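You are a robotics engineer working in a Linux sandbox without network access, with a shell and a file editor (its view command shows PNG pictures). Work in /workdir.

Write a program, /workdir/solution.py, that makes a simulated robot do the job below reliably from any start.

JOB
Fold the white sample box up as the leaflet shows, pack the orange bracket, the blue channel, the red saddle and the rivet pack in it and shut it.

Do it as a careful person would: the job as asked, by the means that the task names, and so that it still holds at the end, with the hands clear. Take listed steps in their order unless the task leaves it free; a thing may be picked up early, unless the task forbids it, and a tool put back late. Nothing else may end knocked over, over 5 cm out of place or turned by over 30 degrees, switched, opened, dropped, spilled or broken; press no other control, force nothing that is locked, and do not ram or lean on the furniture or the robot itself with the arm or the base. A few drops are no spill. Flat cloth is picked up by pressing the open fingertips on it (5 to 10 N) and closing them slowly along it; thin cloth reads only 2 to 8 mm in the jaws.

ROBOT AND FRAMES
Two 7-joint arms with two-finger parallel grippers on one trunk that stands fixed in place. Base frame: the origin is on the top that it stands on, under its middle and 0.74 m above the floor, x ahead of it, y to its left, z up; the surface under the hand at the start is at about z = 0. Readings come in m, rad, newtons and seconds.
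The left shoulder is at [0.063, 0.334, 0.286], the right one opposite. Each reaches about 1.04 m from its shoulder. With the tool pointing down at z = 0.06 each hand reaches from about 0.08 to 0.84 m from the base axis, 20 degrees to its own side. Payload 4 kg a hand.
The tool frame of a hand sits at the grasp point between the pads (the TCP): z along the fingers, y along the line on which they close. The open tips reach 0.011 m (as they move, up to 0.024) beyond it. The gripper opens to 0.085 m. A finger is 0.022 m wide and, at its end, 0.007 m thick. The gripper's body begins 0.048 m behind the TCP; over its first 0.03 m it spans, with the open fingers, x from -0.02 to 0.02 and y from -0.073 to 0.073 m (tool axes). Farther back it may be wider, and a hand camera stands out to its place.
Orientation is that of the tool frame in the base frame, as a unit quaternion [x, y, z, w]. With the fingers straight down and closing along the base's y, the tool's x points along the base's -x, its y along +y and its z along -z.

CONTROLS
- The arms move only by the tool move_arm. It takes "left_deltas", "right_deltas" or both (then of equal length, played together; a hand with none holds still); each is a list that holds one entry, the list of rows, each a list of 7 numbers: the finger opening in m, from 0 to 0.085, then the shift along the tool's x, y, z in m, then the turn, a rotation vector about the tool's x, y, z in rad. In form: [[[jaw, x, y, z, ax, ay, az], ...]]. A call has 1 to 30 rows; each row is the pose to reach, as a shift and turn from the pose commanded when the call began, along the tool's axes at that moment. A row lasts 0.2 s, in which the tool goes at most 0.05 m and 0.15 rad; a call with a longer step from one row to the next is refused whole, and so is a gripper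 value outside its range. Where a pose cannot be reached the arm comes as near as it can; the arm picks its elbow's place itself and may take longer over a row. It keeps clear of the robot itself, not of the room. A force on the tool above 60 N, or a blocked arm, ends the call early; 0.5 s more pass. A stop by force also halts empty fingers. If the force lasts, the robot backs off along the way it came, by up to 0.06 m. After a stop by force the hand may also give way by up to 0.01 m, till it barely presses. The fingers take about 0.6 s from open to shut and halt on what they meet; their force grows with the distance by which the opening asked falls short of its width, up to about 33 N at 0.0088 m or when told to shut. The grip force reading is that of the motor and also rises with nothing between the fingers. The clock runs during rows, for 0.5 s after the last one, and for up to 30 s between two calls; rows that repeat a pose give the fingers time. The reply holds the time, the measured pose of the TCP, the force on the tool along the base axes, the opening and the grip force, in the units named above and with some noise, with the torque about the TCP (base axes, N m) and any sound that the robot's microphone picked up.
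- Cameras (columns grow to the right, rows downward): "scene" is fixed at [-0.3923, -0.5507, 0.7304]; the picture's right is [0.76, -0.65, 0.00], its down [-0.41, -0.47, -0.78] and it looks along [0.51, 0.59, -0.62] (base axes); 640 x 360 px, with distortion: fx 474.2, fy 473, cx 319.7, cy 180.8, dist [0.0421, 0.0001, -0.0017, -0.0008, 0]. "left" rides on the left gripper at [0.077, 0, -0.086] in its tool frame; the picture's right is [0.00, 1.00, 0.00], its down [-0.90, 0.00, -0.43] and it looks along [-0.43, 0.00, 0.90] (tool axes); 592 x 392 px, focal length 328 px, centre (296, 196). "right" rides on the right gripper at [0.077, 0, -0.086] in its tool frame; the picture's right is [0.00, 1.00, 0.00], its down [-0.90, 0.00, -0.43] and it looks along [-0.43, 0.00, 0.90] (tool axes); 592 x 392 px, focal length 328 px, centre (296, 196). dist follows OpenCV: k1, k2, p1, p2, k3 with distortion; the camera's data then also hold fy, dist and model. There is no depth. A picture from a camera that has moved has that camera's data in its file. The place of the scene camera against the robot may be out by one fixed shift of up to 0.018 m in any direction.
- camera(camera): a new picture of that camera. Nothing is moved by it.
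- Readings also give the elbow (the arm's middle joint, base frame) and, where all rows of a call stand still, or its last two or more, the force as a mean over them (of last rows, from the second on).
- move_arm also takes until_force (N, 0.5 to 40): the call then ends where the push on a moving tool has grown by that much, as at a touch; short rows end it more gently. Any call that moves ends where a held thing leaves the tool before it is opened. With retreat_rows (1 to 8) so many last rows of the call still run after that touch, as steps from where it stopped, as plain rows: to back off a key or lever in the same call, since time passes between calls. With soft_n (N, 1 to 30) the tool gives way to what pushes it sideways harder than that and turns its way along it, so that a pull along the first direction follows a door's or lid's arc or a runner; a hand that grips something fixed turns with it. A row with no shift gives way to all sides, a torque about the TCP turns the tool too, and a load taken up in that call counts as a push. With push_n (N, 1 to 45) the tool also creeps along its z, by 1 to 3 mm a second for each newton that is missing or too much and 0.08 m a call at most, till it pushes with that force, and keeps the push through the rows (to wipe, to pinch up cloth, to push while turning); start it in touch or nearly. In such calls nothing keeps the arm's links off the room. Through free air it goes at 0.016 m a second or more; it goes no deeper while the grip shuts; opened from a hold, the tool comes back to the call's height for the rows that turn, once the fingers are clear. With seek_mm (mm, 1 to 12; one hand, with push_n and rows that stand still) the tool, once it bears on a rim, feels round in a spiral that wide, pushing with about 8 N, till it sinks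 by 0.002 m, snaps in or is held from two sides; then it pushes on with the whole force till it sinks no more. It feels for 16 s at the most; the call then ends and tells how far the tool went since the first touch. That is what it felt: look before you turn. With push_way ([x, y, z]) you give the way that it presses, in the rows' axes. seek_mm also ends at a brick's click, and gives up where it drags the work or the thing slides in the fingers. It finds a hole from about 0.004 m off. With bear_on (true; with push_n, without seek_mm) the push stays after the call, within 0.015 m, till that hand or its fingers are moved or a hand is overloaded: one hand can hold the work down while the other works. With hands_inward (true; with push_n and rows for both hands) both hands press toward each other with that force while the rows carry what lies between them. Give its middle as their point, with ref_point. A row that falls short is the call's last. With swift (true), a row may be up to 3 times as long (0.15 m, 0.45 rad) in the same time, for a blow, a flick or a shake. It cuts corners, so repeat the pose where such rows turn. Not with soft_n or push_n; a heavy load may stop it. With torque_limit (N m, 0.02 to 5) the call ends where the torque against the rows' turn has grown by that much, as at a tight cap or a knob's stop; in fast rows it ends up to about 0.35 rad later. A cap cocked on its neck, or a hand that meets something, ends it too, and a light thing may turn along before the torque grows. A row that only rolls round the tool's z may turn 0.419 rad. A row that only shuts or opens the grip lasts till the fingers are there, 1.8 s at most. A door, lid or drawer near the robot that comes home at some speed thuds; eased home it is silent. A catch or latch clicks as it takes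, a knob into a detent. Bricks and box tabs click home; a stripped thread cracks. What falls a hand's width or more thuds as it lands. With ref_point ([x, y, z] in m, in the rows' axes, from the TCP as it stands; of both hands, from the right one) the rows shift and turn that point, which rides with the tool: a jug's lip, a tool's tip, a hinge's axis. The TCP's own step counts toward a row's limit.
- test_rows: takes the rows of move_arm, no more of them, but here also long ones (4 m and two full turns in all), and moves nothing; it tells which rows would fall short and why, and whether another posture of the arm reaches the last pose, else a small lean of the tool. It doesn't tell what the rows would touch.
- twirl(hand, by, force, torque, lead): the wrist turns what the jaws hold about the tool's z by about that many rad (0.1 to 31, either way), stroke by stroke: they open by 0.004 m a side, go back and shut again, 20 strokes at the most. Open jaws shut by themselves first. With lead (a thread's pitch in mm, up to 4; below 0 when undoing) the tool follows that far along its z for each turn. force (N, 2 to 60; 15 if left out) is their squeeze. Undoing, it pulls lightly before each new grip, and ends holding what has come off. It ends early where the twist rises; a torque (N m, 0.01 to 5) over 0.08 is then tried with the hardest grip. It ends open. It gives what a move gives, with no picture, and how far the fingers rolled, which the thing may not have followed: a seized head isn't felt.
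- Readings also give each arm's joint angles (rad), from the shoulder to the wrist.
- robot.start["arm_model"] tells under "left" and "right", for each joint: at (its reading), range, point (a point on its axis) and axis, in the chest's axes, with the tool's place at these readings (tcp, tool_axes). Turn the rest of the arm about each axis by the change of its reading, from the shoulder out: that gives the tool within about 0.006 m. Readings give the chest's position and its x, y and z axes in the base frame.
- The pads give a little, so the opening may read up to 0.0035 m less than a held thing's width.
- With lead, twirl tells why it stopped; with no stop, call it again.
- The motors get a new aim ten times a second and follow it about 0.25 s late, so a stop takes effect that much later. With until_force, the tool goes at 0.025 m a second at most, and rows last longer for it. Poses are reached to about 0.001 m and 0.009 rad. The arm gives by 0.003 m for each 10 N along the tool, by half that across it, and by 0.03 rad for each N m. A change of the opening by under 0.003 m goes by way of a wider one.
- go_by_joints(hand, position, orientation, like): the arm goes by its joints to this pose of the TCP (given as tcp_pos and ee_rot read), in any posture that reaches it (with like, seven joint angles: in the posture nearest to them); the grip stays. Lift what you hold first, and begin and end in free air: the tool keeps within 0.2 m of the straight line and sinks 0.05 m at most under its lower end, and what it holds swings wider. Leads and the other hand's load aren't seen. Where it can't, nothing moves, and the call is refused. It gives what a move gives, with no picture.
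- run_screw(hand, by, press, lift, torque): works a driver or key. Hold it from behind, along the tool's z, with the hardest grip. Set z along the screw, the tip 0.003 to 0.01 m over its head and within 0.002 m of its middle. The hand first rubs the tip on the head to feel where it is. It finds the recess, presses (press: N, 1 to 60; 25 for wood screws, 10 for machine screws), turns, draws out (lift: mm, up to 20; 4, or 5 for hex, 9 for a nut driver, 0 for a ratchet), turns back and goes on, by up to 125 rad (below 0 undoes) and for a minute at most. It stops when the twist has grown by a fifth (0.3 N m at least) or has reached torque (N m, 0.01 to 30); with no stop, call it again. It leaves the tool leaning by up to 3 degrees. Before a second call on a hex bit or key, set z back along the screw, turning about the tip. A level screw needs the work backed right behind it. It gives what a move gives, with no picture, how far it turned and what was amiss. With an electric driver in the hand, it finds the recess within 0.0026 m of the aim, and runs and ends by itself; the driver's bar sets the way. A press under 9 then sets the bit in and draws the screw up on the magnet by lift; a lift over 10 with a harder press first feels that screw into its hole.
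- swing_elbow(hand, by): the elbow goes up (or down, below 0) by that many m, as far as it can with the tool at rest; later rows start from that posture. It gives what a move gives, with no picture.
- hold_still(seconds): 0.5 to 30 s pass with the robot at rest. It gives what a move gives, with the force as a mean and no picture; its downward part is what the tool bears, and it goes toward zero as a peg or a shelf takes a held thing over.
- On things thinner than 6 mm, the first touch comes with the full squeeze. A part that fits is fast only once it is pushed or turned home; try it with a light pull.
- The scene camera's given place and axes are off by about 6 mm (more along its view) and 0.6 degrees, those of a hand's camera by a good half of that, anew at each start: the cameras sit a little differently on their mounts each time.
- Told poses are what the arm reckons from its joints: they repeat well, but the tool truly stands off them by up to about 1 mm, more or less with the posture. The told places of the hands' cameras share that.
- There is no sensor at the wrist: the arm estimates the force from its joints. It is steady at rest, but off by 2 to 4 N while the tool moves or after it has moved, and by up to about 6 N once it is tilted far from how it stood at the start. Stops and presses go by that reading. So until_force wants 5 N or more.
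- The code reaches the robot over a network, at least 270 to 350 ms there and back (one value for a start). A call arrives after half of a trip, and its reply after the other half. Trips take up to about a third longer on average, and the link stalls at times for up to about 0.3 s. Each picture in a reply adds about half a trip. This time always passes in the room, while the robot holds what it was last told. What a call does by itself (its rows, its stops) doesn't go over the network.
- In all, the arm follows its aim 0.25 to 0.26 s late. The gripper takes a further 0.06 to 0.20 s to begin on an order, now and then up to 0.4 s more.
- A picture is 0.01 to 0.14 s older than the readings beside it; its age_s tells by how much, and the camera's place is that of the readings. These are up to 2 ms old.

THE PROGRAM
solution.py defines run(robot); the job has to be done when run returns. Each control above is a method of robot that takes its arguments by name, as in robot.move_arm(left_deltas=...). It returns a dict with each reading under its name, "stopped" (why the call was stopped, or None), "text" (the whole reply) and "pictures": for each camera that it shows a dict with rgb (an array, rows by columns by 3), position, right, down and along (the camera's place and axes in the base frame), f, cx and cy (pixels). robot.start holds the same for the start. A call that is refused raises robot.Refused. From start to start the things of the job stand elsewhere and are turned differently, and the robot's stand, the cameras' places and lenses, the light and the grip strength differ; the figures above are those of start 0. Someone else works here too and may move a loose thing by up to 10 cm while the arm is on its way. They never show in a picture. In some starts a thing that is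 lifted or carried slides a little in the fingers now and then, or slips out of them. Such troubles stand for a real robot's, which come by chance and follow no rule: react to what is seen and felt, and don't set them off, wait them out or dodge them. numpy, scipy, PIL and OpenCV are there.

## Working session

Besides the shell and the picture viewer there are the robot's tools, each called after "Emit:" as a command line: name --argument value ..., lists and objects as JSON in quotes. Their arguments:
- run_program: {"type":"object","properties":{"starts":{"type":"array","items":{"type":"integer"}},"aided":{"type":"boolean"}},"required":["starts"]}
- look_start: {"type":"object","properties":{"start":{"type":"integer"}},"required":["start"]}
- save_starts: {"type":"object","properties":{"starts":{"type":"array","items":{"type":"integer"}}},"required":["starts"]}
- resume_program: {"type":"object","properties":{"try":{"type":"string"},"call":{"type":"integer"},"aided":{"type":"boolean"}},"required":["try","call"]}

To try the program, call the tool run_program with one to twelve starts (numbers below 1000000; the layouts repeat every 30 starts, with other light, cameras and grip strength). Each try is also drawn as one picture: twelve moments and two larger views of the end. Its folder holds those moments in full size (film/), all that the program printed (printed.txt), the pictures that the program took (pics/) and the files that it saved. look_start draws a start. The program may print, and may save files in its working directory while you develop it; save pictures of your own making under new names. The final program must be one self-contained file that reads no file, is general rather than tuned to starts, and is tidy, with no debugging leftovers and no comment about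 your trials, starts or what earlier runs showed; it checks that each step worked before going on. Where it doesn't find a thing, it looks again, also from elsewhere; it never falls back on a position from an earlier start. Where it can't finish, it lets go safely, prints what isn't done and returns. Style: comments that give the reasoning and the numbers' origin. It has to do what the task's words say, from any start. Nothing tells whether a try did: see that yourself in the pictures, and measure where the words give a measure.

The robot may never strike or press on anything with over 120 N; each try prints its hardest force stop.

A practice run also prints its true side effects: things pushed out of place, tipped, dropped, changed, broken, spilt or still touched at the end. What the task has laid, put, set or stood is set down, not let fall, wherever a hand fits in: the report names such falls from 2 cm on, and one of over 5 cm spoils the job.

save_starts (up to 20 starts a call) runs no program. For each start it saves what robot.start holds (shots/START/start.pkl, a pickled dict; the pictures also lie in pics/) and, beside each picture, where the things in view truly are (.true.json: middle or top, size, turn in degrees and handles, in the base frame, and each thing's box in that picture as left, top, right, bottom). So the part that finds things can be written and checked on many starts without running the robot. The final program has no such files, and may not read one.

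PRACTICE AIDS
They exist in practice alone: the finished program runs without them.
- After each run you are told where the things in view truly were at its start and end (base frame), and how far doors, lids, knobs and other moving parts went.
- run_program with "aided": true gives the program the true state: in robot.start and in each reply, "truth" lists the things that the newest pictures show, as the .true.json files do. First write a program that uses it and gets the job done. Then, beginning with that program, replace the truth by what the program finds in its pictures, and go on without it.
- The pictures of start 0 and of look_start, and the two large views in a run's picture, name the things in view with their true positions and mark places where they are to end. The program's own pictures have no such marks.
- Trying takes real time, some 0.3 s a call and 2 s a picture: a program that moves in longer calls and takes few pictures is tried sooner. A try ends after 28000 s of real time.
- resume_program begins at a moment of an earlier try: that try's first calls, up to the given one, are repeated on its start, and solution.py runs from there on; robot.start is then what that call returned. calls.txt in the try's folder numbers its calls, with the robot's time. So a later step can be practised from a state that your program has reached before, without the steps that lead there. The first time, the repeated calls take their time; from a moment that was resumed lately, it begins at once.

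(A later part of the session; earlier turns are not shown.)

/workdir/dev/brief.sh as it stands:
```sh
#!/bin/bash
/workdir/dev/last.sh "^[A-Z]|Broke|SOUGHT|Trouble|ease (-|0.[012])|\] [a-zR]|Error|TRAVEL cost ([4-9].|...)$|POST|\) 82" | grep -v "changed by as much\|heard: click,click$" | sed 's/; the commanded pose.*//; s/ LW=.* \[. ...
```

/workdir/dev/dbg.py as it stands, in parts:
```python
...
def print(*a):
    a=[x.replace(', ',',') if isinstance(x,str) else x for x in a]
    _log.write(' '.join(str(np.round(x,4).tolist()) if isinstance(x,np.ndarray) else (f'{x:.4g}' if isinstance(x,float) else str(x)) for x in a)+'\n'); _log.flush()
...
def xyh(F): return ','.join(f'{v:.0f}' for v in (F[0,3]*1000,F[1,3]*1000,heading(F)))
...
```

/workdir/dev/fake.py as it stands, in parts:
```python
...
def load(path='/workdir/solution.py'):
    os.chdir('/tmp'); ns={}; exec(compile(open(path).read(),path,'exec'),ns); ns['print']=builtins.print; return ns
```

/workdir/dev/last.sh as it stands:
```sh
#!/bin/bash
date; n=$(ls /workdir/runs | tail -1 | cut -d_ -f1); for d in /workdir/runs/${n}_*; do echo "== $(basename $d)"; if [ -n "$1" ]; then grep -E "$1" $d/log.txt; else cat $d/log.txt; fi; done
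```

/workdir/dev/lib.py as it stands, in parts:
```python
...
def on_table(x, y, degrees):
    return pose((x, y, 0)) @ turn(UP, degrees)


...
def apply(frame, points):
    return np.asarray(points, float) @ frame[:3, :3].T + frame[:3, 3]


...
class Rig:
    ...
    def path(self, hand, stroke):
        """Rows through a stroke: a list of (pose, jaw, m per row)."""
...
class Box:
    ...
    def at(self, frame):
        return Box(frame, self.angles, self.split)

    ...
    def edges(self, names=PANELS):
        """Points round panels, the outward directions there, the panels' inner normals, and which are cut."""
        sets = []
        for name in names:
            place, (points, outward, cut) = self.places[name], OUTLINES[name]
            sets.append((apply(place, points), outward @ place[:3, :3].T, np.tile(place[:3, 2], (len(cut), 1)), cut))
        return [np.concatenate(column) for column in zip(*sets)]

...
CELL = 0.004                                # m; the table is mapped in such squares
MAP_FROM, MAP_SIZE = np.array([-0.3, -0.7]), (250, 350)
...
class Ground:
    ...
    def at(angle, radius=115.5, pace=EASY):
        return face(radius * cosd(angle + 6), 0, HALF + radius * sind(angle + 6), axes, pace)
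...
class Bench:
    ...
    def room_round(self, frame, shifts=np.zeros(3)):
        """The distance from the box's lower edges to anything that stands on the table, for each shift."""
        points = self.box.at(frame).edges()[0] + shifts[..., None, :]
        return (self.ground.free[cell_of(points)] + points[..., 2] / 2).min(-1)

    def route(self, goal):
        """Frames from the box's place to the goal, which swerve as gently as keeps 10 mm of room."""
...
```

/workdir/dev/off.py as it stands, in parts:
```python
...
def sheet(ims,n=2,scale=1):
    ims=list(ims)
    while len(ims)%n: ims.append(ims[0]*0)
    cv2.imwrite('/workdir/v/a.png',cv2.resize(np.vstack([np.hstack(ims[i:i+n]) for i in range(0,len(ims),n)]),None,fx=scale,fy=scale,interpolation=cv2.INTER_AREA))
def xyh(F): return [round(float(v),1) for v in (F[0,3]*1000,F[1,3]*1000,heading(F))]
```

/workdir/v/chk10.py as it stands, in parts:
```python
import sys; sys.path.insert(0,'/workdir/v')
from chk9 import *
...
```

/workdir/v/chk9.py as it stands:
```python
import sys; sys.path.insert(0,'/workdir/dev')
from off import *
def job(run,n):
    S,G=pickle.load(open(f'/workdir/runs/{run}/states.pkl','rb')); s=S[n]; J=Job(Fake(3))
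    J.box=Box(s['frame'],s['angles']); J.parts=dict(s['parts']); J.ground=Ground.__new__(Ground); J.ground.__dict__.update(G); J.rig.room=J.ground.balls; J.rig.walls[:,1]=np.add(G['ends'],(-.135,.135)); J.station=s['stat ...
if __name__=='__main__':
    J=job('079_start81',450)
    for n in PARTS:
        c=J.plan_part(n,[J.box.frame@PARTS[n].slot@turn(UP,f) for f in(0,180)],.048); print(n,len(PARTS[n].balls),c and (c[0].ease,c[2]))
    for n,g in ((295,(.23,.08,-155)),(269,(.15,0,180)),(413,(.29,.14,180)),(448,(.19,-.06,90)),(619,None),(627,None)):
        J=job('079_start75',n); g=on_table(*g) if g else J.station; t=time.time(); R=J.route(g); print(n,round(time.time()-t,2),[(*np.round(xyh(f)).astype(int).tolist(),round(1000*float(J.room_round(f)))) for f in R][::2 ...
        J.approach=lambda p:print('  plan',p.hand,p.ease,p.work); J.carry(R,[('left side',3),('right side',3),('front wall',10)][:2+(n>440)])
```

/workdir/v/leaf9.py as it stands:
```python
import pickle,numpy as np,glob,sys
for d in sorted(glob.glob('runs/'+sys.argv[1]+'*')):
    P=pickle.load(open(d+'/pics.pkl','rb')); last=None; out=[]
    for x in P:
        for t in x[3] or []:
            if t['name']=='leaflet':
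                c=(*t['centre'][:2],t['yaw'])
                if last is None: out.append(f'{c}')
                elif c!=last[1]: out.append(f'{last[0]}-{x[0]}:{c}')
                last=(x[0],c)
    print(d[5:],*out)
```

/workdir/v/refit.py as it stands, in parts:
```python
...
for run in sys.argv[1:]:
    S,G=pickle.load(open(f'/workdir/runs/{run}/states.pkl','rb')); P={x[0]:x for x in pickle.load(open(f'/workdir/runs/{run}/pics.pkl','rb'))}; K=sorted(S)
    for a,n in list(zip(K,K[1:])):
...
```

Emit:
run_program --starts '[15,17,18,24,25,29,1,75]' --aided true

```text
start 15: the program ran to its end; ended at 1929 s after 723 calls; force stops 0; side effects: none; picture: runs/081_start15/film.png
truly, at the start (base frame, m): white sample box middle [0.101, -0.171, 0.002], turned 157.0 degrees; orange bracket middle [0.415, 0.139, 0.014], turned 71.0 degrees; white sample box inside top [0.101, -0.172, 0.003], turned 157.0 degrees; red saddle middle [0.176, -0.368, 0.012], turned -13.0 degrees; rivet pack middle [0.211, 0.147, 0.012], turned 24.0 degrees; leaflet middle [0.452, -0.193, 0.133], turned -76.0 degrees; duct tape middle [0.54, 0.37, 0.024], turned -90.0 degrees; white sample box inner wall middle [0.149, -0.056, 0.002], turned to 0.0 degrees (shut 90.0, open 0.0); white sample box left front ear middle [0.239, -0.142, 0.002], turned to 0.0 degrees (shut 90.0, open 0.0); white sample box wall top middle [0.141, -0.077, 0.002], turned to -0.0 degrees (shut 90.0, open 0.0)
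truly, at the end (base frame, m): white sample box inside top [0.199, -0.084, 0.003], turned 15.0 degrees; leaflet middle [0.473, -0.25, 0.133], turned -67.0 degrees; white sample box wall top middle [0.214, -0.14, 0.041], turned to 79.5 degrees (shut 90.0, open 0.0); white sample box right lid wing middle [0.287, -0.059, 0.025], turned to 89.3 degrees (shut 90.0, open 0.0); white sample box right side middle [0.293, -0.061, 0.021], turned to 89.2 degrees (shut 90.0, open 0.0); white sample box front wall middle [0.215, -0.143, 0.021], turned to 89.3 degrees (shut 90.0, open 0.0); white sample box inner wall middle [0.213, -0.136, 0.023], turned to 99.3 degrees (shut 90.0, open 0.0); white sample box lid flap middle [0.212, -0.133, 0.022], turned to 87.6 degrees (shut 90.0, open 0.0); white sample box lid middle [0.198, -0.081, 0.039], turned to 92.4 degrees (shut 90.0, open 0.0); duct tape middle [0.54, 0.37, 0.024], turned -90.0 degrees; white sample box back wall middle [0.184, -0.029, 0.021], turned to 89.4 degrees (shut 90.0, open 0.0); white sample box left lid wing middle [0.109, -0.107, 0.025], turned to 89.9 degrees (shut 90.0, open 0.0); white sample box left side middle [0.106, -0.111, 0.021], turned to 89.1 degrees (shut 90.0, open 0.0)
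truly, parts that move: white sample box inner wall turns from 90 (shut) to 0 (open) degrees: 0 at the start, -0.2 to 125.5 on the way, 99.3 at the end; white sample box left front ear turns from 90 (shut) to 0 (open) degrees: 0 at the start, -32.9 to 147.1 on the way, 89.5 at the end; white sample box wall top turns from 90 (shut) to 0 (open) degrees: -0 at the start, -0.1 to 88.7 on the way, 79.5 at the end; white sample box left side turns from 90 (shut) to 0 (open) degrees: 0 at the start, -0.1 to 148.3 on the way, 89.1 at the end; white sample box left back ear turns from 90 (shut) to 0 (open) degrees: 0 at the start, -32.9 to 152.3 on the way, 89.4 at the end; white sample box front wall turns from 90 (shut) to 0 (open) degrees: -0 at the start, -0.1 to 90.6 on the way, 89.3 at the end; white sample box left lid wing turns from 90 (shut) to 0 (open) degrees: 0 at the start, 0 to 158 on the way, 89.9 at the end; white sample box back wall turns from 90 (shut) to 0 (open) degrees: -0 at the start, -0.7 to 90.7 on the way, 89.4 at the end

start 17: the program ran to its end; ended at 1524 s after 544 calls; force stops 0; side effects: none; picture: runs/081_start17/film.png
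truly, at the start (base frame, m): white sample box middle [0.226, 0.102, 0.002], turned 97.0 degrees; orange bracket middle [0.153, -0.082, 0.014], turned 37.0 degrees; white sample box inside top [0.225, 0.102, 0.003], turned 97.0 degrees; blue channel middle [0.186, -0.197, 0.012], turned -148.0 degrees; red saddle middle [0.25, 0.316, 0.012], turned 173.0 degrees; rivet pack middle [0.017, -0.187, 0.012], turned 101.0 degrees; white sample box left front ear middle [0.32, -0.003, 0.002], turned to 0.0 degrees (shut 90.0, open 0.0); white sample box left side middle [0.241, -0.014, 0.002], turned to 0.0 degrees (shut 90.0, open 0.0); white sample box right front ear middle [0.291, 0.227, 0.002], turned to 0.0 degrees (shut 90.0, open 0.0); white sample box inner wall middle [0.349, 0.117, 0.002], turned to -0.0 degrees (shut 90.0, open 0.0); white sample box wall top middle [0.327, 0.114, 0.002], turned to -0.0 degrees (shut 90.0, open 0.0); white sample box front wall middle [0.304, 0.112, 0.002], turned to -0.0 degrees (shut 90.0, open 0.0); white sample box left back ear middle [0.163, -0.023, 0.002], turned to 0.0 degrees (shut 90.0, open 0.0); white sample box right side middle [0.212, 0.217, 0.002], turned to 0.0 degrees (shut 90.0, open 0.0)
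truly, at the end (base frame, m): white sample box middle [0.22, -0.084, 0.002], turned 15.0 degrees; white sample box inside top [0.219, -0.082, 0.003], turned 15.0 degrees; white sample box wall top middle [0.234, -0.138, 0.041], turned to 86.6 degrees (shut 90.0, open 0.0); white sample box front wall middle [0.235, -0.141, 0.021], turned to 89.2 degrees (shut 90.0, open 0.0); white sample box inner wall middle [0.233, -0.134, 0.022], turned to 92.3 degrees (shut 90.0, open 0.0); white sample box lid flap middle [0.232, -0.131, 0.022], turned to 88.4 degrees (shut 90.0, open 0.0); white sample box right lid wing middle [0.308, -0.058, 0.025], turned to 90.9 degrees (shut 90.0, open 0.0); white sample box right side middle [0.313, -0.059, 0.021], turned to 89.1 degrees (shut 90.0, open 0.0); white sample box lid middle [0.218, -0.079, 0.039], turned to 91.7 degrees (shut 90.0, open 0.0); white sample box back wall middle [0.205, -0.027, 0.021], turned to 90.0 degrees (shut 90.0, open 0.0); white sample box left side middle [0.126, -0.108, 0.021], turned to 89.1 degrees (shut 90.0, open 0.0)
truly, parts that move: white sample box left front ear turns from 90 (shut) to 0 (open) degrees: 0 at the start, -30.6 to 150 on the way, 89.5 at the end; white sample box left side turns from 90 (shut) to 0 (open) degrees: 0 at the start, 0 to 147.2 on the way, 89.1 at the end; white sample box right front ear turns from 90 (shut) to 0 (open) degrees: 0 at the start, -30.5 to 155.2 on the way, 89.5 at the end; white sample box inner wall turns from 90 (shut) to 0 (open) degrees: -0 at the start, -1.4 to 125.4 on the way, 92.3 at the end; white sample box wall top turns from 90 (shut) to 0 (open) degrees: -0 at the start, -0.1 to 89.5 on the way, 86.6 at the end; white sample box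 front wall turns from 90 (shut) to 0 (open) degrees: -0 at the start, -0.1 to 90.7 on the way, 89.2 at the end; white sample box left back ear turns from 90 (shut) to 0 (open) degrees: 0 at the start, -30.8 to 155.1 on the way, 89.5 at the end; white sample box right side turns from 90 (shut) to 0 (open) degrees: 0 at the start, -0.1 to 147.1 on the way, 89.1 at the end

start 18: the program ran to its end; ended at 1270 s after 450 calls; force stops 0; side effects: none; picture: runs/081_start18/film.png
truly, at the start (base frame, m): white sample box middle [0.196, 0.081, 0.002], turned 76.0 degrees; orange bracket middle [0.01, -0.22, 0.014], turned 23.0 degrees; white sample box inside top [0.194, 0.082, 0.003], turned 76.0 degrees; blue channel middle [0.14, -0.089, 0.012], turned 153.0 degrees; red saddle middle [0.268, 0.445, 0.012], turned 6.0 degrees; rivet pack middle [0.022, -0.108, 0.012], turned -123.0 degrees; white sample box inner wall middle [0.316, 0.051, 0.002], turned to 0.0 degrees (shut 90.0, open 0.0); white sample box wall top middle [0.295, 0.056, 0.002], turned to -0.0 degrees (shut 90.0, open 0.0); white sample box left front ear middle [0.245, -0.051, 0.002], turned to 0.0 degrees (shut 90.0, open 0.0); white sample box front wall middle [0.273, 0.062, 0.002], turned to -0.0 degrees (shut 90.0, open 0.0); white sample box right front ear middle [0.302, 0.174, 0.002], turned to 0.0 degrees (shut 90.0, open 0.0); white sample box left side middle [0.168, -0.032, 0.002], turned to 0.0 degrees (shut 90.0, open 0.0); white sample box right side middle [0.224, 0.194, 0.002], turned to 0.0 degrees (shut 90.0, open 0.0); white sample box left back ear middle [0.092, -0.012, 0.002], turned to 0.0 degrees (shut 90.0, open 0.0)
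truly, at the end (base frame, m): white sample box inside top [0.22, -0.083, 0.003], turned 15.0 degrees; white sample box wall top middle [0.234, -0.139, 0.041], turned to 86.3 degrees (shut 90.0, open 0.0); white sample box front wall middle [0.235, -0.142, 0.021], turned to 89.2 degrees (shut 90.0, open 0.0); white sample box inner wall middle [0.233, -0.135, 0.022], turned to 92.6 degrees (shut 90.0, open 0.0); white sample box lid flap middle [0.232, -0.131, 0.022], turned to 87.2 degrees (shut 90.0, open 0.0); white sample box right lid wing middle [0.308, -0.057, 0.024], turned to 90.7 degrees (shut 90.0, open 0.0); white sample box right side middle [0.314, -0.06, 0.021], turned to 89.3 degrees (shut 90.0, open 0.0); white sample box lid middle [0.219, -0.079, 0.039], turned to 92.8 degrees (shut 90.0, open 0.0); white sample box back wall middle [0.205, -0.027, 0.021], turned to 89.2 degrees (shut 90.0, open 0.0); white sample box left side middle [0.126, -0.109, 0.021], turned to 89.2 degrees (shut 90.0, open 0.0)
truly, parts that move: white sample box inner wall turns from 90 (shut) to 0 (open) degrees: 0 at the start, 0 to 123.7 on the way, 92.6 at the end; white sample box wall top turns from 90 (shut) to 0 (open) degrees: -0 at the start, -0 to 89.4 on the way, 86.3 at the end; white sample box left front ear turns from 90 (shut) to 0 (open) degrees: 0 at the start, -39.6 to 156.1 on the way, 89.5 at the end; white sample box front wall turns from 90 (shut) to 0 (open) degrees: -0 at the start, -0 to 90.7 on the way, 89.2 at the end; white sample box right front ear turns from 90 (shut) to 0 (open) degrees: 0 at the start, -41.3 to 155.5 on the way, 89.5 at the end; white sample box left side turns from 90 (shut) to 0 (open) degrees: 0 at the start, 0 to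 148.9 on the way, 89.2 at the end; white sample box right side turns from 90 (shut) to 0 (open) degrees: 0 at the start, 0 to 150.5 on the way, 89.3 at the end; white sample box left back ear turns from 90 (shut) to 0 (open) degrees: 0 at the start, -39.6 to 159.5 on the way, 89.4 at the end

start 24: the program ran to its end; ended at 1653 s after 567 calls; force stops 0; side effects: none; picture: runs/081_start24/film.png
truly, at the start (base frame, m): white sample box middle [0.153, -0.07, 0.002], turned -92.0 degrees; orange bracket middle [0.356, 0.232, 0.014], turned 97.0 degrees; white sample box inside top [0.155, -0.07, 0.003], turned -92.0 degrees; blue channel middle [0.17, 0.259, 0.012], turned 124.0 degrees; red saddle middle [0.139, -0.24, 0.012], turned 133.0 degrees; rivet pack middle [0.063, 0.207, 0.012], turned -91.0 degrees; leaflet middle [0.518, -0.012, 0.133], turned -90.0 degrees; white sample box lid flap middle [0.374, -0.08, 0.002], turned to 0.0 degrees (shut 90.0, open 0.0); white sample box lid middle [0.305, -0.077, 0.002], turned to -0.0 degrees (shut 90.0, open 0.0); duct tape middle [0.54, 0.47, 0.024], turned -90.0 degrees; white sample box left lid wing middle [0.312, 0.029, 0.002], turned to 0.0 degrees (shut 90.0, open 0.0); white sample box right lid wing middle [0.303, -0.183, 0.002], turned to 0.0 degrees (shut 90.0, open 0.0); white sample box back wall middle [0.232, -0.074, 0.002], turned to -0.0 degrees (shut 90.0, open 0.0); white sample box left back ear middle [0.236, 0.042, 0.002], turned to 0.0 degrees (shut 90.0, open 0.0); white sample box right back ear middle [0.226, -0.189, 0.002], turned to 0.0 degrees (shut 90.0, open 0.0)
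truly, at the end (base frame, m): white sample box inside top [0.221, -0.084, 0.003], turned 15.0 degrees; white sample box wall top middle [0.235, -0.14, 0.041], turned to 84.2 degrees (shut 90.0, open 0.0); white sample box front wall middle [0.236, -0.143, 0.021], turned to 89.2 degrees (shut 90.0, open 0.0); white sample box inner wall middle [0.234, -0.136, 0.022], turned to 94.7 degrees (shut 90.0, open 0.0); white sample box lid flap middle [0.234, -0.133, 0.022], turned to 87.3 degrees (shut 90.0, open 0.0); white sample box right lid wing middle [0.309, -0.059, 0.025], turned to 90.1 degrees (shut 90.0, open 0.0); white sample box right side middle [0.314, -0.061, 0.021], turned to 89.6 degrees (shut 90.0, open 0.0); white sample box lid middle [0.22, -0.08, 0.039], turned to 92.7 degrees (shut 90.0, open 0.0); leaflet middle [0.518, -0.012, 0.133], turned -90.0 degrees; white sample box back wall middle [0.206, -0.028, 0.021], turned to 89.1 degrees (shut 90.0, open 0.0); white sample box left lid wing middle [0.131, -0.106, 0.025], turned to 91.1 degrees (shut 90.0, open 0.0); white sample box left side middle [0.127, -0.111, 0.021], turned to 89.1 degrees (shut 90.0, open 0.0); duct tape middle [0.54, 0.47, 0.024], turned -90.0 degrees
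truly, parts that move: white sample box lid flap turns from 90 (shut) to 0 (open) degrees: 0 at the start, 0 to 107.8 on the way, 87.3 at the end; white sample box lid turns from 90 (shut) to 0 (open) degrees: -0 at the start, -0.1 to 92.7 on the way, 92.7 at the end; white sample box left lid wing turns from 90 (shut) to 0 (open) degrees: 0 at the start, -0.1 to 160.1 on the way, 91.1 at the end; white sample box right lid wing turns from 90 (shut) to 0 (open) degrees: 0 at the start, 0 to 158.2 on the way, 90.1 at the end; white sample box back wall turns from 90 (shut) to 0 (open) degrees: -0 at the start, -0.4 to 90.7 on the way, 89.1 at the end; white sample box left back ear turns from 90 (shut) to 0 (open) degrees: 0 at the start, -39.6 to 156.6 on the way, 89.4 at the end; white sample box right back ear turns from 90 (shut) to 0 (open) degrees: 0 at the start, -42.6 to 150.3 on the way, 89.4 at the end; white sample box right side turns from 90 (shut) to 0 (open) degrees: 0 at the start, 0 to 149.2 on the way, 89.6 at the end

start 25: the program ran to its end; ended at 1607 s after 542 calls; force stops 0; side effects: none; picture: runs/081_start25/film.png
truly, at the start (base frame, m): white sample box middle [0.123, 0.075, 0.002], turned -87.0 degrees; orange bracket middle [0.357, 0.292, 0.014], turned -89.0 degrees; blue channel middle [0.23, 0.394, 0.012], turned -112.0 degrees; red saddle middle [0.089, -0.187, 0.012], turned 126.0 degrees; rivet pack middle [0.222, 0.293, 0.012], turned -109.0 degrees; leaflet middle [0.513, 0.169, 0.133], turned -92.0 degrees; duct tape middle [0.54, 0.57, 0.024], turned -90.0 degrees; white sample box lid flap middle [0.344, 0.089, 0.002], turned to 0.0 degrees (shut 90.0, open 0.0); white sample box right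 lid wing middle [0.284, -0.021, 0.002], turned to 0.0 degrees (shut 90.0, open 0.0); white sample box lid middle [0.275, 0.085, 0.002], turned to -0.0 degrees (shut 90.0, open 0.0); white sample box back wall middle [0.202, 0.08, 0.002], turned to -0.0 degrees (shut 90.0, open 0.0); white sample box right back ear middle [0.208, -0.035, 0.002], turned to 0.0 degrees (shut 90.0, open 0.0); white sample box left lid wing middle [0.271, 0.191, 0.002], turned to 0.0 degrees (shut 90.0, open 0.0); white sample box left back ear middle [0.194, 0.196, 0.002], turned to 0.0 degrees (shut 90.0, open 0.0); white sample box right side middle [0.13, -0.04, 0.002], turned to 0.0 degrees (shut 90.0, open 0.0)
truly, at the end (base frame, m): white sample box inside top [0.22, -0.083, 0.003], turned 15.0 degrees; leaflet middle [0.513, 0.169, 0.133], turned -92.0 degrees; white sample box wall top middle [0.235, -0.139, 0.041], turned to 86.5 degrees (shut 90.0, open 0.0); white sample box front wall middle [0.236, -0.142, 0.021], turned to 89.2 degrees (shut 90.0, open 0.0); white sample box inner wall middle [0.234, -0.135, 0.022], turned to 92.4 degrees (shut 90.0, open 0.0); white sample box lid flap middle [0.233, -0.131, 0.021], turned to 86.8 degrees (shut 90.0, open 0.0); white sample box right lid wing middle [0.308, -0.057, 0.024], turned to 91.0 degrees (shut 90.0, open 0.0); white sample box right side middle [0.314, -0.059, 0.021], turned to 89.4 degrees (shut 90.0, open 0.0); white sample box lid middle [0.219, -0.079, 0.039], turned to 93.1 degrees (shut 90.0, open 0.0); white sample box right back ear middle [0.278, -0.011, 0.021], turned to 89.4 degrees (shut 90.0, open 0.0); white sample box back wall middle [0.205, -0.027, 0.021], turned to 89.0 degrees (shut 90.0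, open 0.0); white sample box left lid wing middle [0.131, -0.105, 0.024], turned to 90.5 degrees (shut 90.0, open 0.0); white sample box left side middle [0.127, -0.11, 0.021], turned to 89.2 degrees (shut 90.0, open 0.0)
truly, parts that move: white sample box lid flap turns from 90 (shut) to 0 (open) degrees: 0 at the start, 0 to 108.1 on the way, 86.8 at the end; white sample box right lid wing turns from 90 (shut) to 0 (open) degrees: 0 at the start, -0.1 to 160 on the way, 91 at the end; white sample box lid turns from 90 (shut) to 0 (open) degrees: -0 at the start, -0.1 to 93.1 on the way, 93.1 at the end; white sample box back wall turns from 90 (shut) to 0 (open) degrees: -0 at the start, -0.5 to 90.7 on the way, 89 at the end; white sample box right back ear turns from 90 (shut) to 0 (open) degrees: 0 at the start, -39 to 151.3 on the way, 89.4 at the end; white sample box left lid wing turns from 90 (shut) to 0 (open) degrees: 0 at the start, 0 to 158.9 on the way, 90.5 at the end; white sample box left back ear turns from 90 (shut) to 0 (open) degrees: 0 at the start, -35.6 to 159.6 on the way, 89.4 at the end; white sample box right side turns from 90 (shut) to 0 (open) degrees: 0 at the start, -0.1 to 148.9 on the way, 89.4 at the end

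start 29: the program ran to its end; ended at 1433 s after 520 calls; force stops 0; side effects: none; picture: runs/081_start29/film.png
truly, at the start (base frame, m): white sample box middle [0.199, 0.146, 0.002], turned 79.0 degrees; orange bracket middle [0.278, -0.088, 0.014], turned 64.0 degrees; white sample box inside top [0.197, 0.146, 0.003], turned 79.0 degrees; blue channel middle [0.12, -0.19, 0.012], turned -25.0 degrees; red saddle middle [0.208, 0.313, 0.012], turned 157.0 degrees; rivet pack middle [0.124, -0.078, 0.012], turned 35.0 degrees; white sample box left front ear middle [0.256, 0.017, 0.002], turned to 0.0 degrees (shut 90.0, open 0.0); white sample box inner wall middle [0.321, 0.123, 0.002], turned to 0.0 degrees (shut 90.0, open 0.0); white sample box wall top middle [0.299, 0.127, 0.002], turned to 0.0 degrees (shut 90.0, open 0.0); white sample box front wall middle [0.276, 0.131, 0.002], turned to -0.0 degrees (shut 90.0, open 0.0); white sample box left side middle [0.178, 0.031, 0.002], turned to 0.0 degrees (shut 90.0, open 0.0); white sample box right front ear middle [0.299, 0.245, 0.002], turned to 0.0 degrees (shut 90.0, open 0.0); white sample box right side middle [0.22, 0.26, 0.002], turned to -0.0 degrees (shut 90.0, open 0.0); white sample box left back ear middle [0.101, 0.046, 0.002], turned to 0.0 degrees (shut 90.0, open 0.0); white sample box back wall middle [0.122, 0.16, 0.002], turned to -0.0 degrees (shut 90.0, open 0.0); white sample box right back ear middle [0.144, 0.274, 0.002], turned to 0.0 degrees (shut 90.0, open 0.0)
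truly, at the end (base frame, m): white sample box middle [0.22, -0.084, 0.002], turned 15.0 degrees; white sample box inside top [0.22, -0.083, 0.003], turned 15.0 degrees; white sample box wall top middle [0.235, -0.138, 0.041], turned to 85.2 degrees (shut 90.0, open 0.0); white sample box front wall middle [0.236, -0.142, 0.021], turned to 89.2 degrees (shut 90.0, open 0.0); white sample box inner wall middle [0.234, -0.135, 0.022], turned to 93.7 degrees (shut 90.0, open 0.0); white sample box lid flap middle [0.233, -0.131, 0.021], turned to 87.4 degrees (shut 90.0, open 0.0); white sample box right lid wing middle [0.308, -0.057, 0.024], turned to 91.0 degrees (shut 90.0, open 0.0); white sample box right side middle [0.314, -0.059, 0.021], turned to 89.4 degrees (shut 90.0, open 0.0); white sample box lid middle [0.219, -0.079, 0.038], turned to 92.7 degrees (shut 90.0, open 0.0); white sample box back wall middle [0.205, -0.027, 0.021], turned to 89.6 degrees (shut 90.0, open 0.0); white sample box left side middle [0.127, -0.109, 0.021], turned to 89.2 degrees (shut 90.0, open 0.0)
truly, parts that move: white sample box left front ear turns from 90 (shut) to 0 (open) degrees: 0 at the start, -39.5 to 150.4 on the way, 89.5 at the end; white sample box inner wall turns from 90 (shut) to 0 (open) degrees: 0 at the start, -1 to 122.9 on the way, 93.7 at the end; white sample box wall top turns from 90 (shut) to 0 (open) degrees: 0 at the start, -0.2 to 87.9 on the way, 85.2 at the end; white sample box front wall turns from 90 (shut) to 0 (open) degrees: -0 at the start, -0.1 to 90.7 on the way, 89.2 at the end; white sample box left side turns from 90 (shut) to 0 (open) degrees: 0 at the start, 0 to 148.8 on the way, 89.2 at the end; white sample box right front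 ear turns from 90 (shut) to 0 (open) degrees: 0 at the start, -38.6 to 156.5 on the way, 89.5 at the end; white sample box right side turns from 90 (shut) to 0 (open) degrees: -0 at the start, -0 to 148.5 on the way, 89.4 at the end; white sample box left back ear turns from 90 (shut) to 0 (open) degrees: 0 at the start, -39.5 to 157.1 on the way, 89.5 at the end

start 1: the program ran to its end; ended at 1506 s after 539 calls; force stops 0; side effects: none; picture: runs/081_start1/film.png
truly, at the start (base frame, m): white sample box middle [0.209, -0.003, 0.002], turned 103.0 degrees; orange bracket middle [0.211, -0.195, 0.014], turned 158.0 degrees; white sample box inside top [0.208, -0.003, 0.003], turned 103.0 degrees; blue channel middle [0.173, -0.286, 0.012], turned 67.0 degrees; red saddle middle [0.079, 0.242, 0.012], turned 128.0 degrees; rivet pack middle [0.002, -0.183, 0.012], turned -165.0 degrees; white sample box inner wall middle [0.33, 0.025, 0.002], turned to 0.0 degrees (shut 90.0, open 0.0); white sample box wall top middle [0.309, 0.02, 0.002], turned to -0.0 degrees (shut 90.0, open 0.0); white sample box front wall middle [0.286, 0.015, 0.002], turned to -0.0 degrees (shut 90.0, open 0.0); white sample box left front ear middle [0.313, -0.098, 0.002], turned to 0.0 degrees (shut 90.0, open 0.0); white sample box right front ear middle [0.262, 0.128, 0.002], turned to 0.0 degrees (shut 90.0, open 0.0); white sample box left side middle [0.235, -0.116, 0.002], turned to 0.0 degrees (shut 90.0, open 0.0); white sample box right side middle [0.184, 0.111, 0.002], turned to 0.0 degrees (shut 90.0, open 0.0); white sample box back wall middle [0.133, -0.02, 0.002], turned to -0.0 degrees (shut 90.0, open 0.0); white sample box left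 back ear middle [0.159, -0.133, 0.002], turned to 0.0 degrees (shut 90.0, open 0.0); white sample box right back ear middle [0.108, 0.093, 0.002], turned to 0.0 degrees (shut 90.0, open 0.0)
truly, at the end (base frame, m): white sample box inside top [0.219, -0.083, 0.003], turned 15.0 degrees; white sample box wall top middle [0.234, -0.139, 0.041], turned to 86.0 degrees (shut 90.0, open 0.0); white sample box front wall middle [0.235, -0.142, 0.021], turned to 89.2 degrees (shut 90.0, open 0.0); white sample box inner wall middle [0.233, -0.135, 0.022], turned to 93.0 degrees (shut 90.0, open 0.0); white sample box lid flap middle [0.232, -0.131, 0.021], turned to 86.9 degrees (shut 90.0, open 0.0); white sample box right lid wing middle [0.308, -0.057, 0.024], turned to 90.8 degrees (shut 90.0, open 0.0); white sample box right side middle [0.313, -0.059, 0.021], turned to 89.4 degrees (shut 90.0, open 0.0); white sample box lid middle [0.218, -0.079, 0.038], turned to 93.0 degrees (shut 90.0, open 0.0); white sample box right back ear middle [0.277, -0.011, 0.021], turned to 89.4 degrees (shut 90.0, open 0.0); white sample box back wall middle [0.204, -0.027, 0.021], turned to 89.2 degrees (shut 90.0, open 0.0); white sample box left side middle [0.126, -0.109, 0.021], turned to 89.2 degrees (shut 90.0, open 0.0)
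truly, parts that move: white sample box inner wall turns from 90 (shut) to 0 (open) degrees: 0 at the start, -1.3 to 125.2 on the way, 93 at the end; white sample box wall top turns from 90 (shut) to 0 (open) degrees: -0 at the start, -0 to 88.8 on the way, 86 at the end; white sample box front wall turns from 90 (shut) to 0 (open) degrees: -0 at the start, -0 to 90.7 on the way, 89.2 at the end; white sample box left front ear turns from 90 (shut) to 0 (open) degrees: 0 at the start, -39.8 to 149.7 on the way, 89.5 at the end; white sample box right front ear turns from 90 (shut) to 0 (open) degrees: 0 at the start, -39.7 to 156.3 on the way, 89.5 at the end; white sample box left side turns from 90 (shut) to 0 (open) degrees: 0 at the start, 0 to 148.9 on the way, 89.2 at the end; white sample box right side turns from 90 (shut) to 0 (open) degrees: 0 at the start, 0 to 148.8 on the way, 89.4 at the end; white sample box back wall turns from 90 (shut) to 0 (open) degrees: -0 at the start, -0.5 to 90.7 on the way, 89.2 at the end

start 75: the program ran to its end; ended at 2119 s after 798 calls; force stops 0; side effects: none; picture: runs/081_start75/film.png
truly, at the start (base frame, m): white sample box middle [0.101, -0.171, 0.002], turned 157.0 degrees; orange bracket middle [0.415, 0.139, 0.014], turned 71.0 degrees; white sample box inside top [0.101, -0.172, 0.003], turned 157.0 degrees; red saddle middle [0.176, -0.368, 0.012], turned -13.0 degrees; rivet pack middle [0.211, 0.147, 0.012], turned 24.0 degrees; leaflet middle [0.452, -0.193, 0.133], turned -76.0 degrees; duct tape middle [0.54, 0.37, 0.024], turned -90.0 degrees; white sample box left side middle [0.209, -0.216, 0.002], turned to 0.0 degrees (shut 90.0, open 0.0); white sample box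 left front ear middle [0.239, -0.142, 0.002], turned to 0.0 degrees (shut 90.0, open 0.0); white sample box left back ear middle [0.178, -0.288, 0.002], turned to 0.0 degrees (shut 90.0, open 0.0); white sample box left lid wing middle [0.14, -0.355, 0.002], turned to 0.0 degrees (shut 90.0, open 0.0); white sample box inner wall middle [0.149, -0.056, 0.002], turned to 0.0 degrees (shut 90.0, open 0.0); white sample box wall top middle [0.141, -0.077, 0.002], turned to -0.0 degrees (shut 90.0, open 0.0)
truly, at the end (base frame, m): white sample box inside top [0.199, -0.084, 0.003], turned 15.0 degrees; leaflet middle [0.471, -0.189, 0.133], turned -81.0 degrees; white sample box wall top middle [0.214, -0.139, 0.041], turned to 77.0 degrees (shut 90.0, open 0.0); white sample box right lid wing middle [0.288, -0.058, 0.025], turned to 89.2 degrees (shut 90.0, open 0.0); white sample box right side middle [0.293, -0.06, 0.021], turned to 89.4 degrees (shut 90.0, open 0.0); white sample box front wall middle [0.215, -0.142, 0.021], turned to 89.4 degrees (shut 90.0, open 0.0); white sample box inner wall middle [0.213, -0.136, 0.023], turned to 101.7 degrees (shut 90.0, open 0.0); white sample box lid flap middle [0.212, -0.132, 0.022], turned to 86.5 degrees (shut 90.0, open 0.0); white sample box lid middle [0.198, -0.079, 0.039], turned to 93.3 degrees (shut 90.0, open 0.0); white sample box right back ear middle [0.257, -0.012, 0.021], turned to 89.4 degrees (shut 90.0, open 0.0); duct tape middle [0.54, 0.37, 0.024], turned -90.0 degrees; white sample box back wall middle [0.184, -0.028, 0.021], turned to 88.2 degrees (shut 90.0, open 0.0); white sample box left lid wing middle [0.11, -0.105, 0.025], turned to 90.3 degrees (shut 90.0, open 0.0); white sample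 box left side middle [0.106, -0.11, 0.021], turned to 89.1 degrees (shut 90.0, open 0.0)
truly, parts that move: white sample box left side turns from 90 (shut) to 0 (open) degrees: 0 at the start, -0.1 to 149.1 on the way, 89.1 at the end; white sample box left front ear turns from 90 (shut) to 0 (open) degrees: 0 at the start, -36.1 to 150.2 on the way, 89.5 at the end; white sample box left back ear turns from 90 (shut) to 0 (open) degrees: 0 at the start, -36.1 to 152.9 on the way, 89.3 at the end; white sample box left lid wing turns from 90 (shut) to 0 (open) degrees: 0 at the start, 0 to 158.7 on the way, 90.3 at the end; white sample box inner wall turns from 90 (shut) to 0 (open) degrees: 0 at the start, -0.1 to 125.5 on the way, 101.7 at the end; white sample box wall top turns from 90 (shut) to 0 (open) degrees: -0 at the start, -0.1 to 86.6 on the way, 77 at the end; white sample box front wall turns from 90 (shut) to 0 (open) degrees: -0 at the start, -0 to 90.7 on the way, 89.4 at the end; white sample box right front ear turns from 90 (shut) to 0 (open) degrees: 0 at the start, -20.3 to 145.7 on the way, 89.5 at the end
```

```bash
cd /workdir; dev/brief.sh; python3 v/leaf9.py 081
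```

```text
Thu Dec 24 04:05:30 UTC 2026
== 081_start1
SURVEY 
Broke off a try: the orange bracket is not properly between the fingers
SIDES EARS FRONT ROLL BACK WINGS PACK 
#407 t1144 ora SOUGHT 243,-350,160 e[0,-1] 3 
   [415 move_arm] left hand out of reach,approached as far as the arm can: row 16 (row 16: the arm would meet the other arm; short by 0.005 m and 0.035 rad)
Broke off a try: a pose is out of reach
   [418 move_arm] left hand out of reach,approached as far as the arm can: row 3 (row 3: the arm would meet the other arm; short by 0.023 m and 0.0 rad)
Trouble: a pose is out of reach
   [419 move_arm] left hand out of reach,approached as far as the arm can: row 1 (row 1: the arm would meet the other arm; short by 0.021 m and 0.0 rad)
Broke off a try: a pose is out of reach
   [421 move_arm] left hand out of reach,approached as far as the arm can: row 1 (row 1: the arm would meet the other arm; short by 0.012 m and 0.0 rad)
Broke off a try: a pose is out of reach
   TRAVEL cost 63
#446 t1258 ora SOUGHT 250,-166,85 e[0,0] -0 
SHUT END 
== 081_start15
SURVEY SIDES EARS FRONT ROLL 
   plan r ease 0.10 w1 hNone
BACK WINGS PACK 
#616 t1663 BOX SOUGHT 216,4,6 s0.83 e-2.1+0.1+0.2
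   [641 move_arm] stopped in row 7 (right hand): the held thing left the tool
Broke off a try: stopped in row 7 (right hand): the held thing left the tool
SHUT END 
== 081_start17
SURVEY SIDES EARS FRONT ROLL BACK WINGS PACK SHUT END 
== 081_start18
SURVEY SIDES EARS FRONT ROLL BACK WINGS PACK SHUT END 
== 081_start24
SURVEY SIDES EARS FRONT ROLL BACK WINGS PACK SHUT END 
== 081_start25
SURVEY SIDES EARS FRONT ROLL BACK WINGS PACK 
#448 t1342 BOX SOUGHT 251,-1,-0 s0.89 e-1.3-0.4-0.1 BW=43/43
SHUT END 
== 081_start29
SURVEY SIDES EARS FRONT ROLL BACK WINGS PACK SHUT END 
== 081_start75
SURVEY SIDES EARS FRONT ROLL 
   plan r ease 0.05 w1 hNone
BACK WINGS PACK SHUT END 081_start1 (-0.189, 0.01, 90.0)
081_start15 (0.452, -0.193, -76.0) 220-227:(0.456, -0.253, -67.0) 246-253:(0.457, -0.254, -67.0) 424-432:(0.457, -0.272, -64.0) 554-561:(0.453, -0.284, -61.0) 562-596:(0.47, -0.253, -66.0)
081_start17 (-0.192, 0.063, 84.0)
081_start18 (-0.191, 0.056, 82.0)
081_start24 (0.518, -0.012, -90.0)
081_start25 (0.513, 0.169, -92.0)
081_start29 (-0.174, 0.069, 95.0)
081_start75 (0.452, -0.193, -76.0) 243-250:(0.471, -0.189, -81.0)
```

```bash
cd /workdir; cut -c1-150 runs/081_start15/log.txt | sed -n 1,90p; cat v/gap9.py
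```

```text
SURVEY
#30 t114 blu 203,242,-79 
#30 t114 ora 417,140,70 e[2,1] -1 
#30 t114 riv 211,148,23 e[0,1] -1 
#30 t114 red 176,-368,77 e[0,0] 0 
#30 t114 box 102,-170,-113 s0.96 e-1.0+0.7-0.3
#33 t126 red 177,-369,-103 e[1,-1] -0 
#42 t144 red 211,-381,-103 e[0,-2] 0 
#48 t160 riv 212,146,22 e[1,-1] -2 
#57 t179 riv 308,196,23 e[1,-1] -2 
#63 t204 box 103,-171,-113 s0.92 e-0.8+1.7-0.3
#68 t214 box 115,-143,-122 s0.87 e-1.3+2.0+0.1
#72 t224 box 114,-143,-122 s0.91 e-1.1+1.3-0.1
#77 t236 box 114,-83,-136 s0.90 e-1.5+1.1-0.1
#81 t246 box 115,-84,-137 s0.81 e-1.3+2.5-0.3
#86 t258 box 117,-32,-150 s0.96 e-1.5+0.5+0.1
#90 t266 box 117,-32,-151 s0.97 e-1.1+0.6+0.0
#95 t276 box 121,-7,-161 s0.97 e-1.3+0.3-0.0
#99 t284 box 120,-7,-161 s0.98 e-0.8+0.3-0.0
#104 t294 box 138,-6,-175 s0.94 e-1.1+0.3-0.1
#108 t302 box 137,-6,-175 s0.99 e-0.4+0.4-0.2
#113 t310 box 148,-3,-178 s0.99 e-1.0+0.4+0.0
SIDES
#117 t323 blu 202,242,-80 e[0,-1] 0 
#126 t341 blu 244,324,-79 e[1,-1] 0 
#132 t359 riv 307,198,-156 e[0,1] -1 
   [137 move_arm] stopped in row 13 (left hand): the force on the tool changed by as much as was asked; the commanded pose now lies on the row's line,
#141 t378 riv 373,261,23 e[0,2] 0 
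#146 t392 box 149,-2,-178 s0.99 e-1.9+0.0+0.0
#151 t404 box 165,84,-177 s0.98 e-1.7-0.3-0.2
#155 t415 box 164,83,-177 s0.97 e-1.1+0.6-0.2
#160 t425 box 184,116,-179 s0.97 e-0.9-0.2+0.1
#165 t442 box 183,116,-179 s0.95 e-0.5+0.2+0.1
#175 t471 box 186,119,-179 s0.99 e-0.8+0.2-0.0 LS=82/83 LB=-17/-18 LF=-18/-18
   plan r ease 0.31 w4 h27
#180 t491 box 187,120,-179 s0.97 e-1.8-1.4-0.0
   press l 0.01 [-3.9, -2.9, 36.8]
#190 t520 box 184,120,-179 s0.96 e-1.5-1.5+0.1 RS=81/81 RB=-8/-7 RF=-6/-7
EARS
#194 t533 box 184,118,-179 s0.94 e-2.1+0.0-0.1
#202 t547 box 213,75,-155 s0.86 e-2.0+0.5-0.2
#207 t560 box 211,74,-155 s0.98 e-0.7+0.2-0.1
#216 t586 box 214,77,-155 s0.96 e-0.7+0.1-0.1 LB=89/87
#220 t598 box 215,77,-155 s0.79 e-1.5+0.3-0.1
#228 t614 box 150,-5,-180 s0.93 e-1.7-0.6-0.1 LF=-18/-13
#233 t625 box 149,-5,-180 s0.88 e-1.3-0.3-0.3
#242 t650 box 151,-3,-179 s0.93 e-0.9+1.1-0.3 LF=83/83
#246 t664 box 151,-2,-179 s0.91 e-1.5+0.0-0.4
#254 t680 box 233,75,-155 s0.79 e-1.7+0.8-0.1
#260 t701 box 232,76,-155 s0.93 e-1.3-0.4-0.2
#269 t726 box 233,77,-155 s0.95 e-1.4-0.6-0.2 RB=84/86
#274 t746 box 234,76,-155 s0.76 e-1.5+1.0-0.2
#282 t762 box 150,-4,180 s0.95 e-1.8-0.1-0.1
#287 t777 box 149,-4,180 s0.93 e-0.5-0.4+0.0
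#296 t802 box 150,-4,180 s0.94 e-0.6-0.9-0.2 RF=85/84
FRONT
#300 t825 box 150,-4,180 s0.95 e-1.2-1.4-0.4
#308 t839 box 150,86,180 s0.94 e-1.1-1.3-0.7
#313 t853 box 150,85,-180 s0.92 e-0.9-0.7-0.3
#328 t896 box 148,86,179 s0.93 e-1.2-0.8-0.0 FW=44/44 IW=2/1
ROLL
#332 t912 box 148,86,179 s0.94 e-1.6-0.8-0.7
#340 t925 box 208,65,179 s0.92 e-1.5-0.2-0.5
#345 t941 box 208,66,180 s0.90 e-0.8-0.4-0.4
#359 t977 box 207,66,180 s0.88 e-0.6-0.3-0.1 FW=27/38 WT=9/2 IW=47/40
#362 t1003 riv 373,261,-157 e[0,2] -0 
   [367 move_arm] stopped in row 13 (left hand): the force on the tool changed by as much as was asked; the commanded pose now lies on the row's line,
#371 t1022 riv 374,325,-157 e[1,1] 0 
#375 t1031 ora 416,140,70 e[1,1] -1 
   [380 move_arm] stopped in row 13 (left hand): the force on the tool changed by as much as was asked; the commanded pose now lies on the row's line,
#384 t1051 ora 373,421,71 e[1,1] 0 
#388 t1061 box 208,67,179 s0.81 e-1.2-1.1-0.2
#396 t1076 box 290,146,180 s0.85 e-1.2-0.9-0.4
   plan l ease 0.49 w0 h20
#402 t1090 box 289,145,179 s0.72 e+0.5+0.6-0.7
   press r 0.0105 [-2.6, -5.7, 21.8]
   plan r ease 0.10 w1 hNone
   [412 move_arm] heard: click,click
#419 t1140 box 292,150,179 s0.91 e-4.6+0.1-0.5 FW=90/89 WT=90/87 IW=90/92 LS=90/89 RS=90/89 LB=83/86 LF=90/90 RB=88/85 RF=90/90
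BACK
#424 t1156 box 290,150,179 s0.72 e-2.2-0.0-0.3
#433 t1178 box 191,-60,90 s0.84 e-0.2-1.2-0.0 WT=90/84 IW=90/95
#437 t1184 box 192,-60,90 s0.84 e-0.2-1.5+0.0
#445 t1198 box 189,20,65 s0.81 e-0.2-1.2+0.2 WT=90/82 IW=90/97
#450 t1213 box 189,20,65 s0.94 e+0.2-0.7+0.2
#459 t1241 box 189,20,65 s0.95 tilt43 e-0.9-0.6-0.0 BW=44/0
WINGS
#463 t1250 box 189,21,65 s0.95 tilt45 e+0.8-0.0+0.1 BW=46/0
#473 t1279 box 189,21,65 s0.96 tilt45 e+1.2+0.0-0.0 BW=46/44 LW=91/90
#477 t1294 box 189,22,65 s0.91 tilt44 e+1.2+0.1-0.3 BW=44/44
import sys; sys.path.insert(0,'/workdir/dev')
from off import *
g=Rig(Fake(3)); np.set_printoptions(precision=2,suppress=True,linewidth=200)
run,a,b=sys.argv[1],int(sys.argv[2]),int(sys.argv[3])
for n,name,kw,r in pickle.load(open(f'/workdir/runs/{run}/calls.pkl','rb')):
    if a<=n<=b:
        B={h:g.arms[h].balls(np.array(r[h+'_joint angles'])) for h in HANDS}
        print(n,name[:4],[(k[0],len(kw[k][0])) for k in kw if 'delta' in k] or kw.get('hand'),'gap %.0f'%(1000*gap(*B.values())),'mast',[round(1000*float(gap(B[h],MAST_BALLS))) for h in HANDS],*[f"{h[0]} F{r[h+'_ft_force']} q{np.array(r[h+'_joint angles'])}" for h in HANDS],(r['stopped'] or '')[:90])
```

View /workdir/runs/081_start15/film.png

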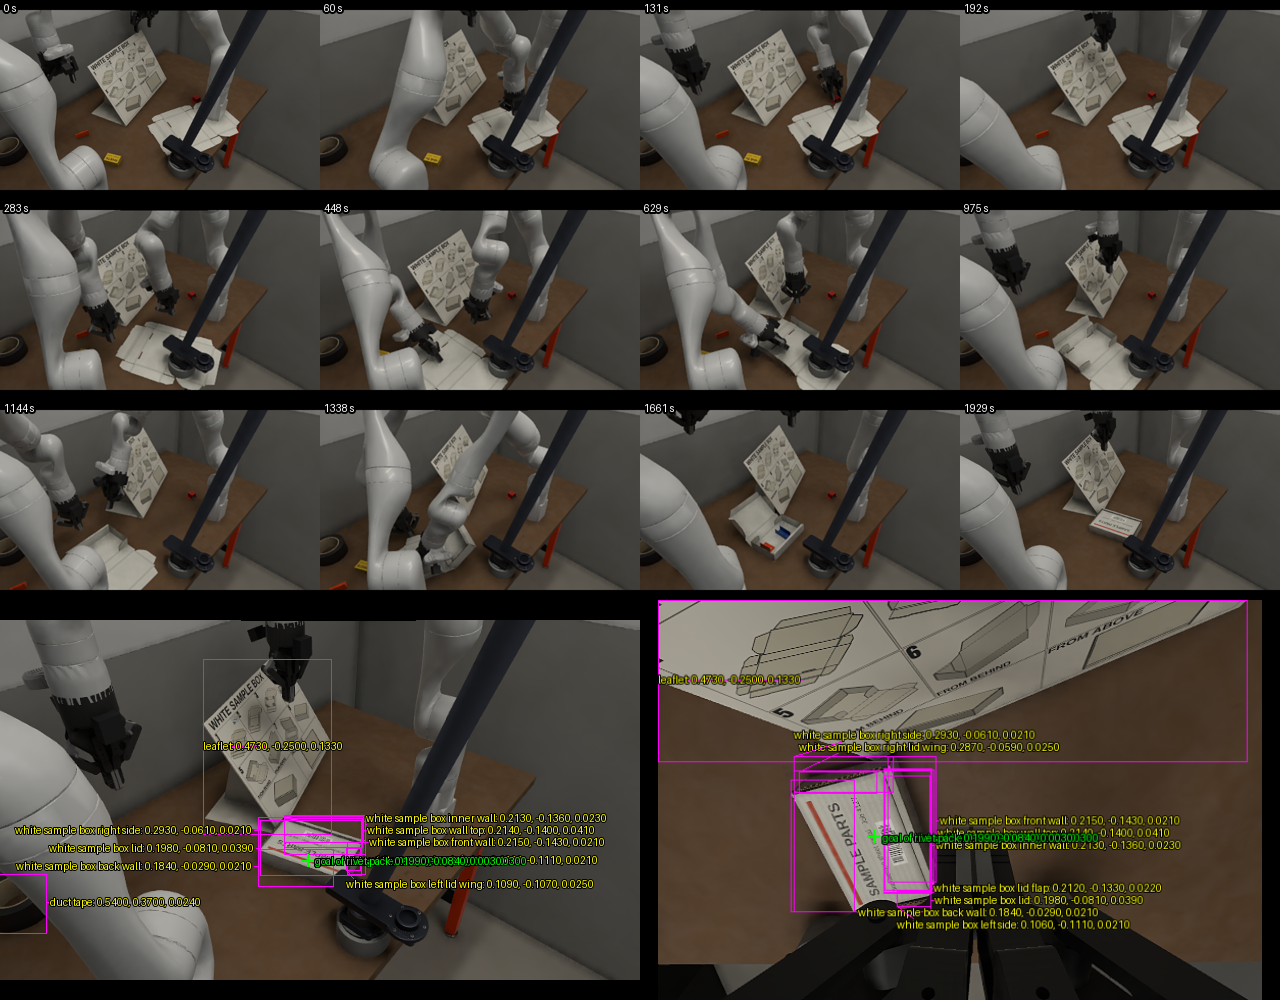

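```bash
cd /workdir; cat > v/chk11.py <<'E'
import sys; sys.path.insert(0,'/workdir/v')
from chk9 import *
run='081_start15'
P=pickle.load(open(f'/workdir/runs/{run}/pics.pkl','rb'))
for n,c,p,T,l in P[:6]:
    for t in T or []:
        if t['name']=='leaflet': L=t
print(L)
ims=[]
for n,g in ((220,(.15,-.0,180)),(424,(.19,-.06,90))):
    J=job(run,n); K=4
    im=np.dstack([np.uint8(np.where(J.ground.free==0,60,np.where(J.ground.bare==0,170,255)))]*3)
    im=cv2.resize(im,None,fx=K,fy=K,interpolation=cv2.INTER_NEAREST)
    px=lambda p:tuple(np.int32(((np.array(p[:2])-MAP_FROM)/CELL+.5)*K)[::-1].tolist())
    R=J.route(on_table(*g)); print([(*np.round(xyh(f)).astype(int).tolist(),round(1000*float(J.room_round(f)))) for f in R])
    for k,f in enumerate([J.box.frame]+R):
        if k%2==0:
          for p in J.box.at(f).edges()[0]: cv2.circle(im,px(p),1,(255-k*255//len(R),0,k*255//len(R)),-1)
    F=on_table(*L['centre'][:2],L['yaw']); s=np.array(L['size'])/2
    C=apply(F,[(s[0],s[1],0),(s[0],-s[1],0),(-s[0],-s[1],0),(-s[0],s[1],0)])
    cv2.polylines(im,[np.array([px(c) for c in C])],True,(0,200,0),1)
    ims.append(im[150:950,300:1050][::-1,::-1])
cv2.imwrite('/workdir/v/a.png',np.hstack(ims))
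E
python3 v/chk11.py
```

```text
{'name': 'leaflet', 'centre': [0.452, -0.193, 0.133], 'size': [0.42, 0.193, 0.265], 'yaw': -76.0, 'tilt': 0, 'foot_top_z': [0.0, 0.265]}
[(202, 78, -158, 18), (189, 78, -161, 17), (176, 68, -164, 10), (164, 59, -168, 12), (155, 39, -171, 9), (152, 19, -174, 13), (154, 10, -177, 17), (150, 0, 180, 21)]
[(286, 135, 174, 39), (282, 120, 168, 25), (278, 106, 163, 15), (273, 91, 157, 21), (263, 77, 152, 30), (252, 63, 146, 35), (241, 49, 140, 38), (230, 35, 135, 34), (218, 22, 129, 29), (206, 9, 124, 21), (194, -4, 118, 11), (191, -16, 112, 14), (194, -27, 107, 15), (196, -39, 101, 21), (193, -50, 96, 26), (190, -60, 90, 29)]
```

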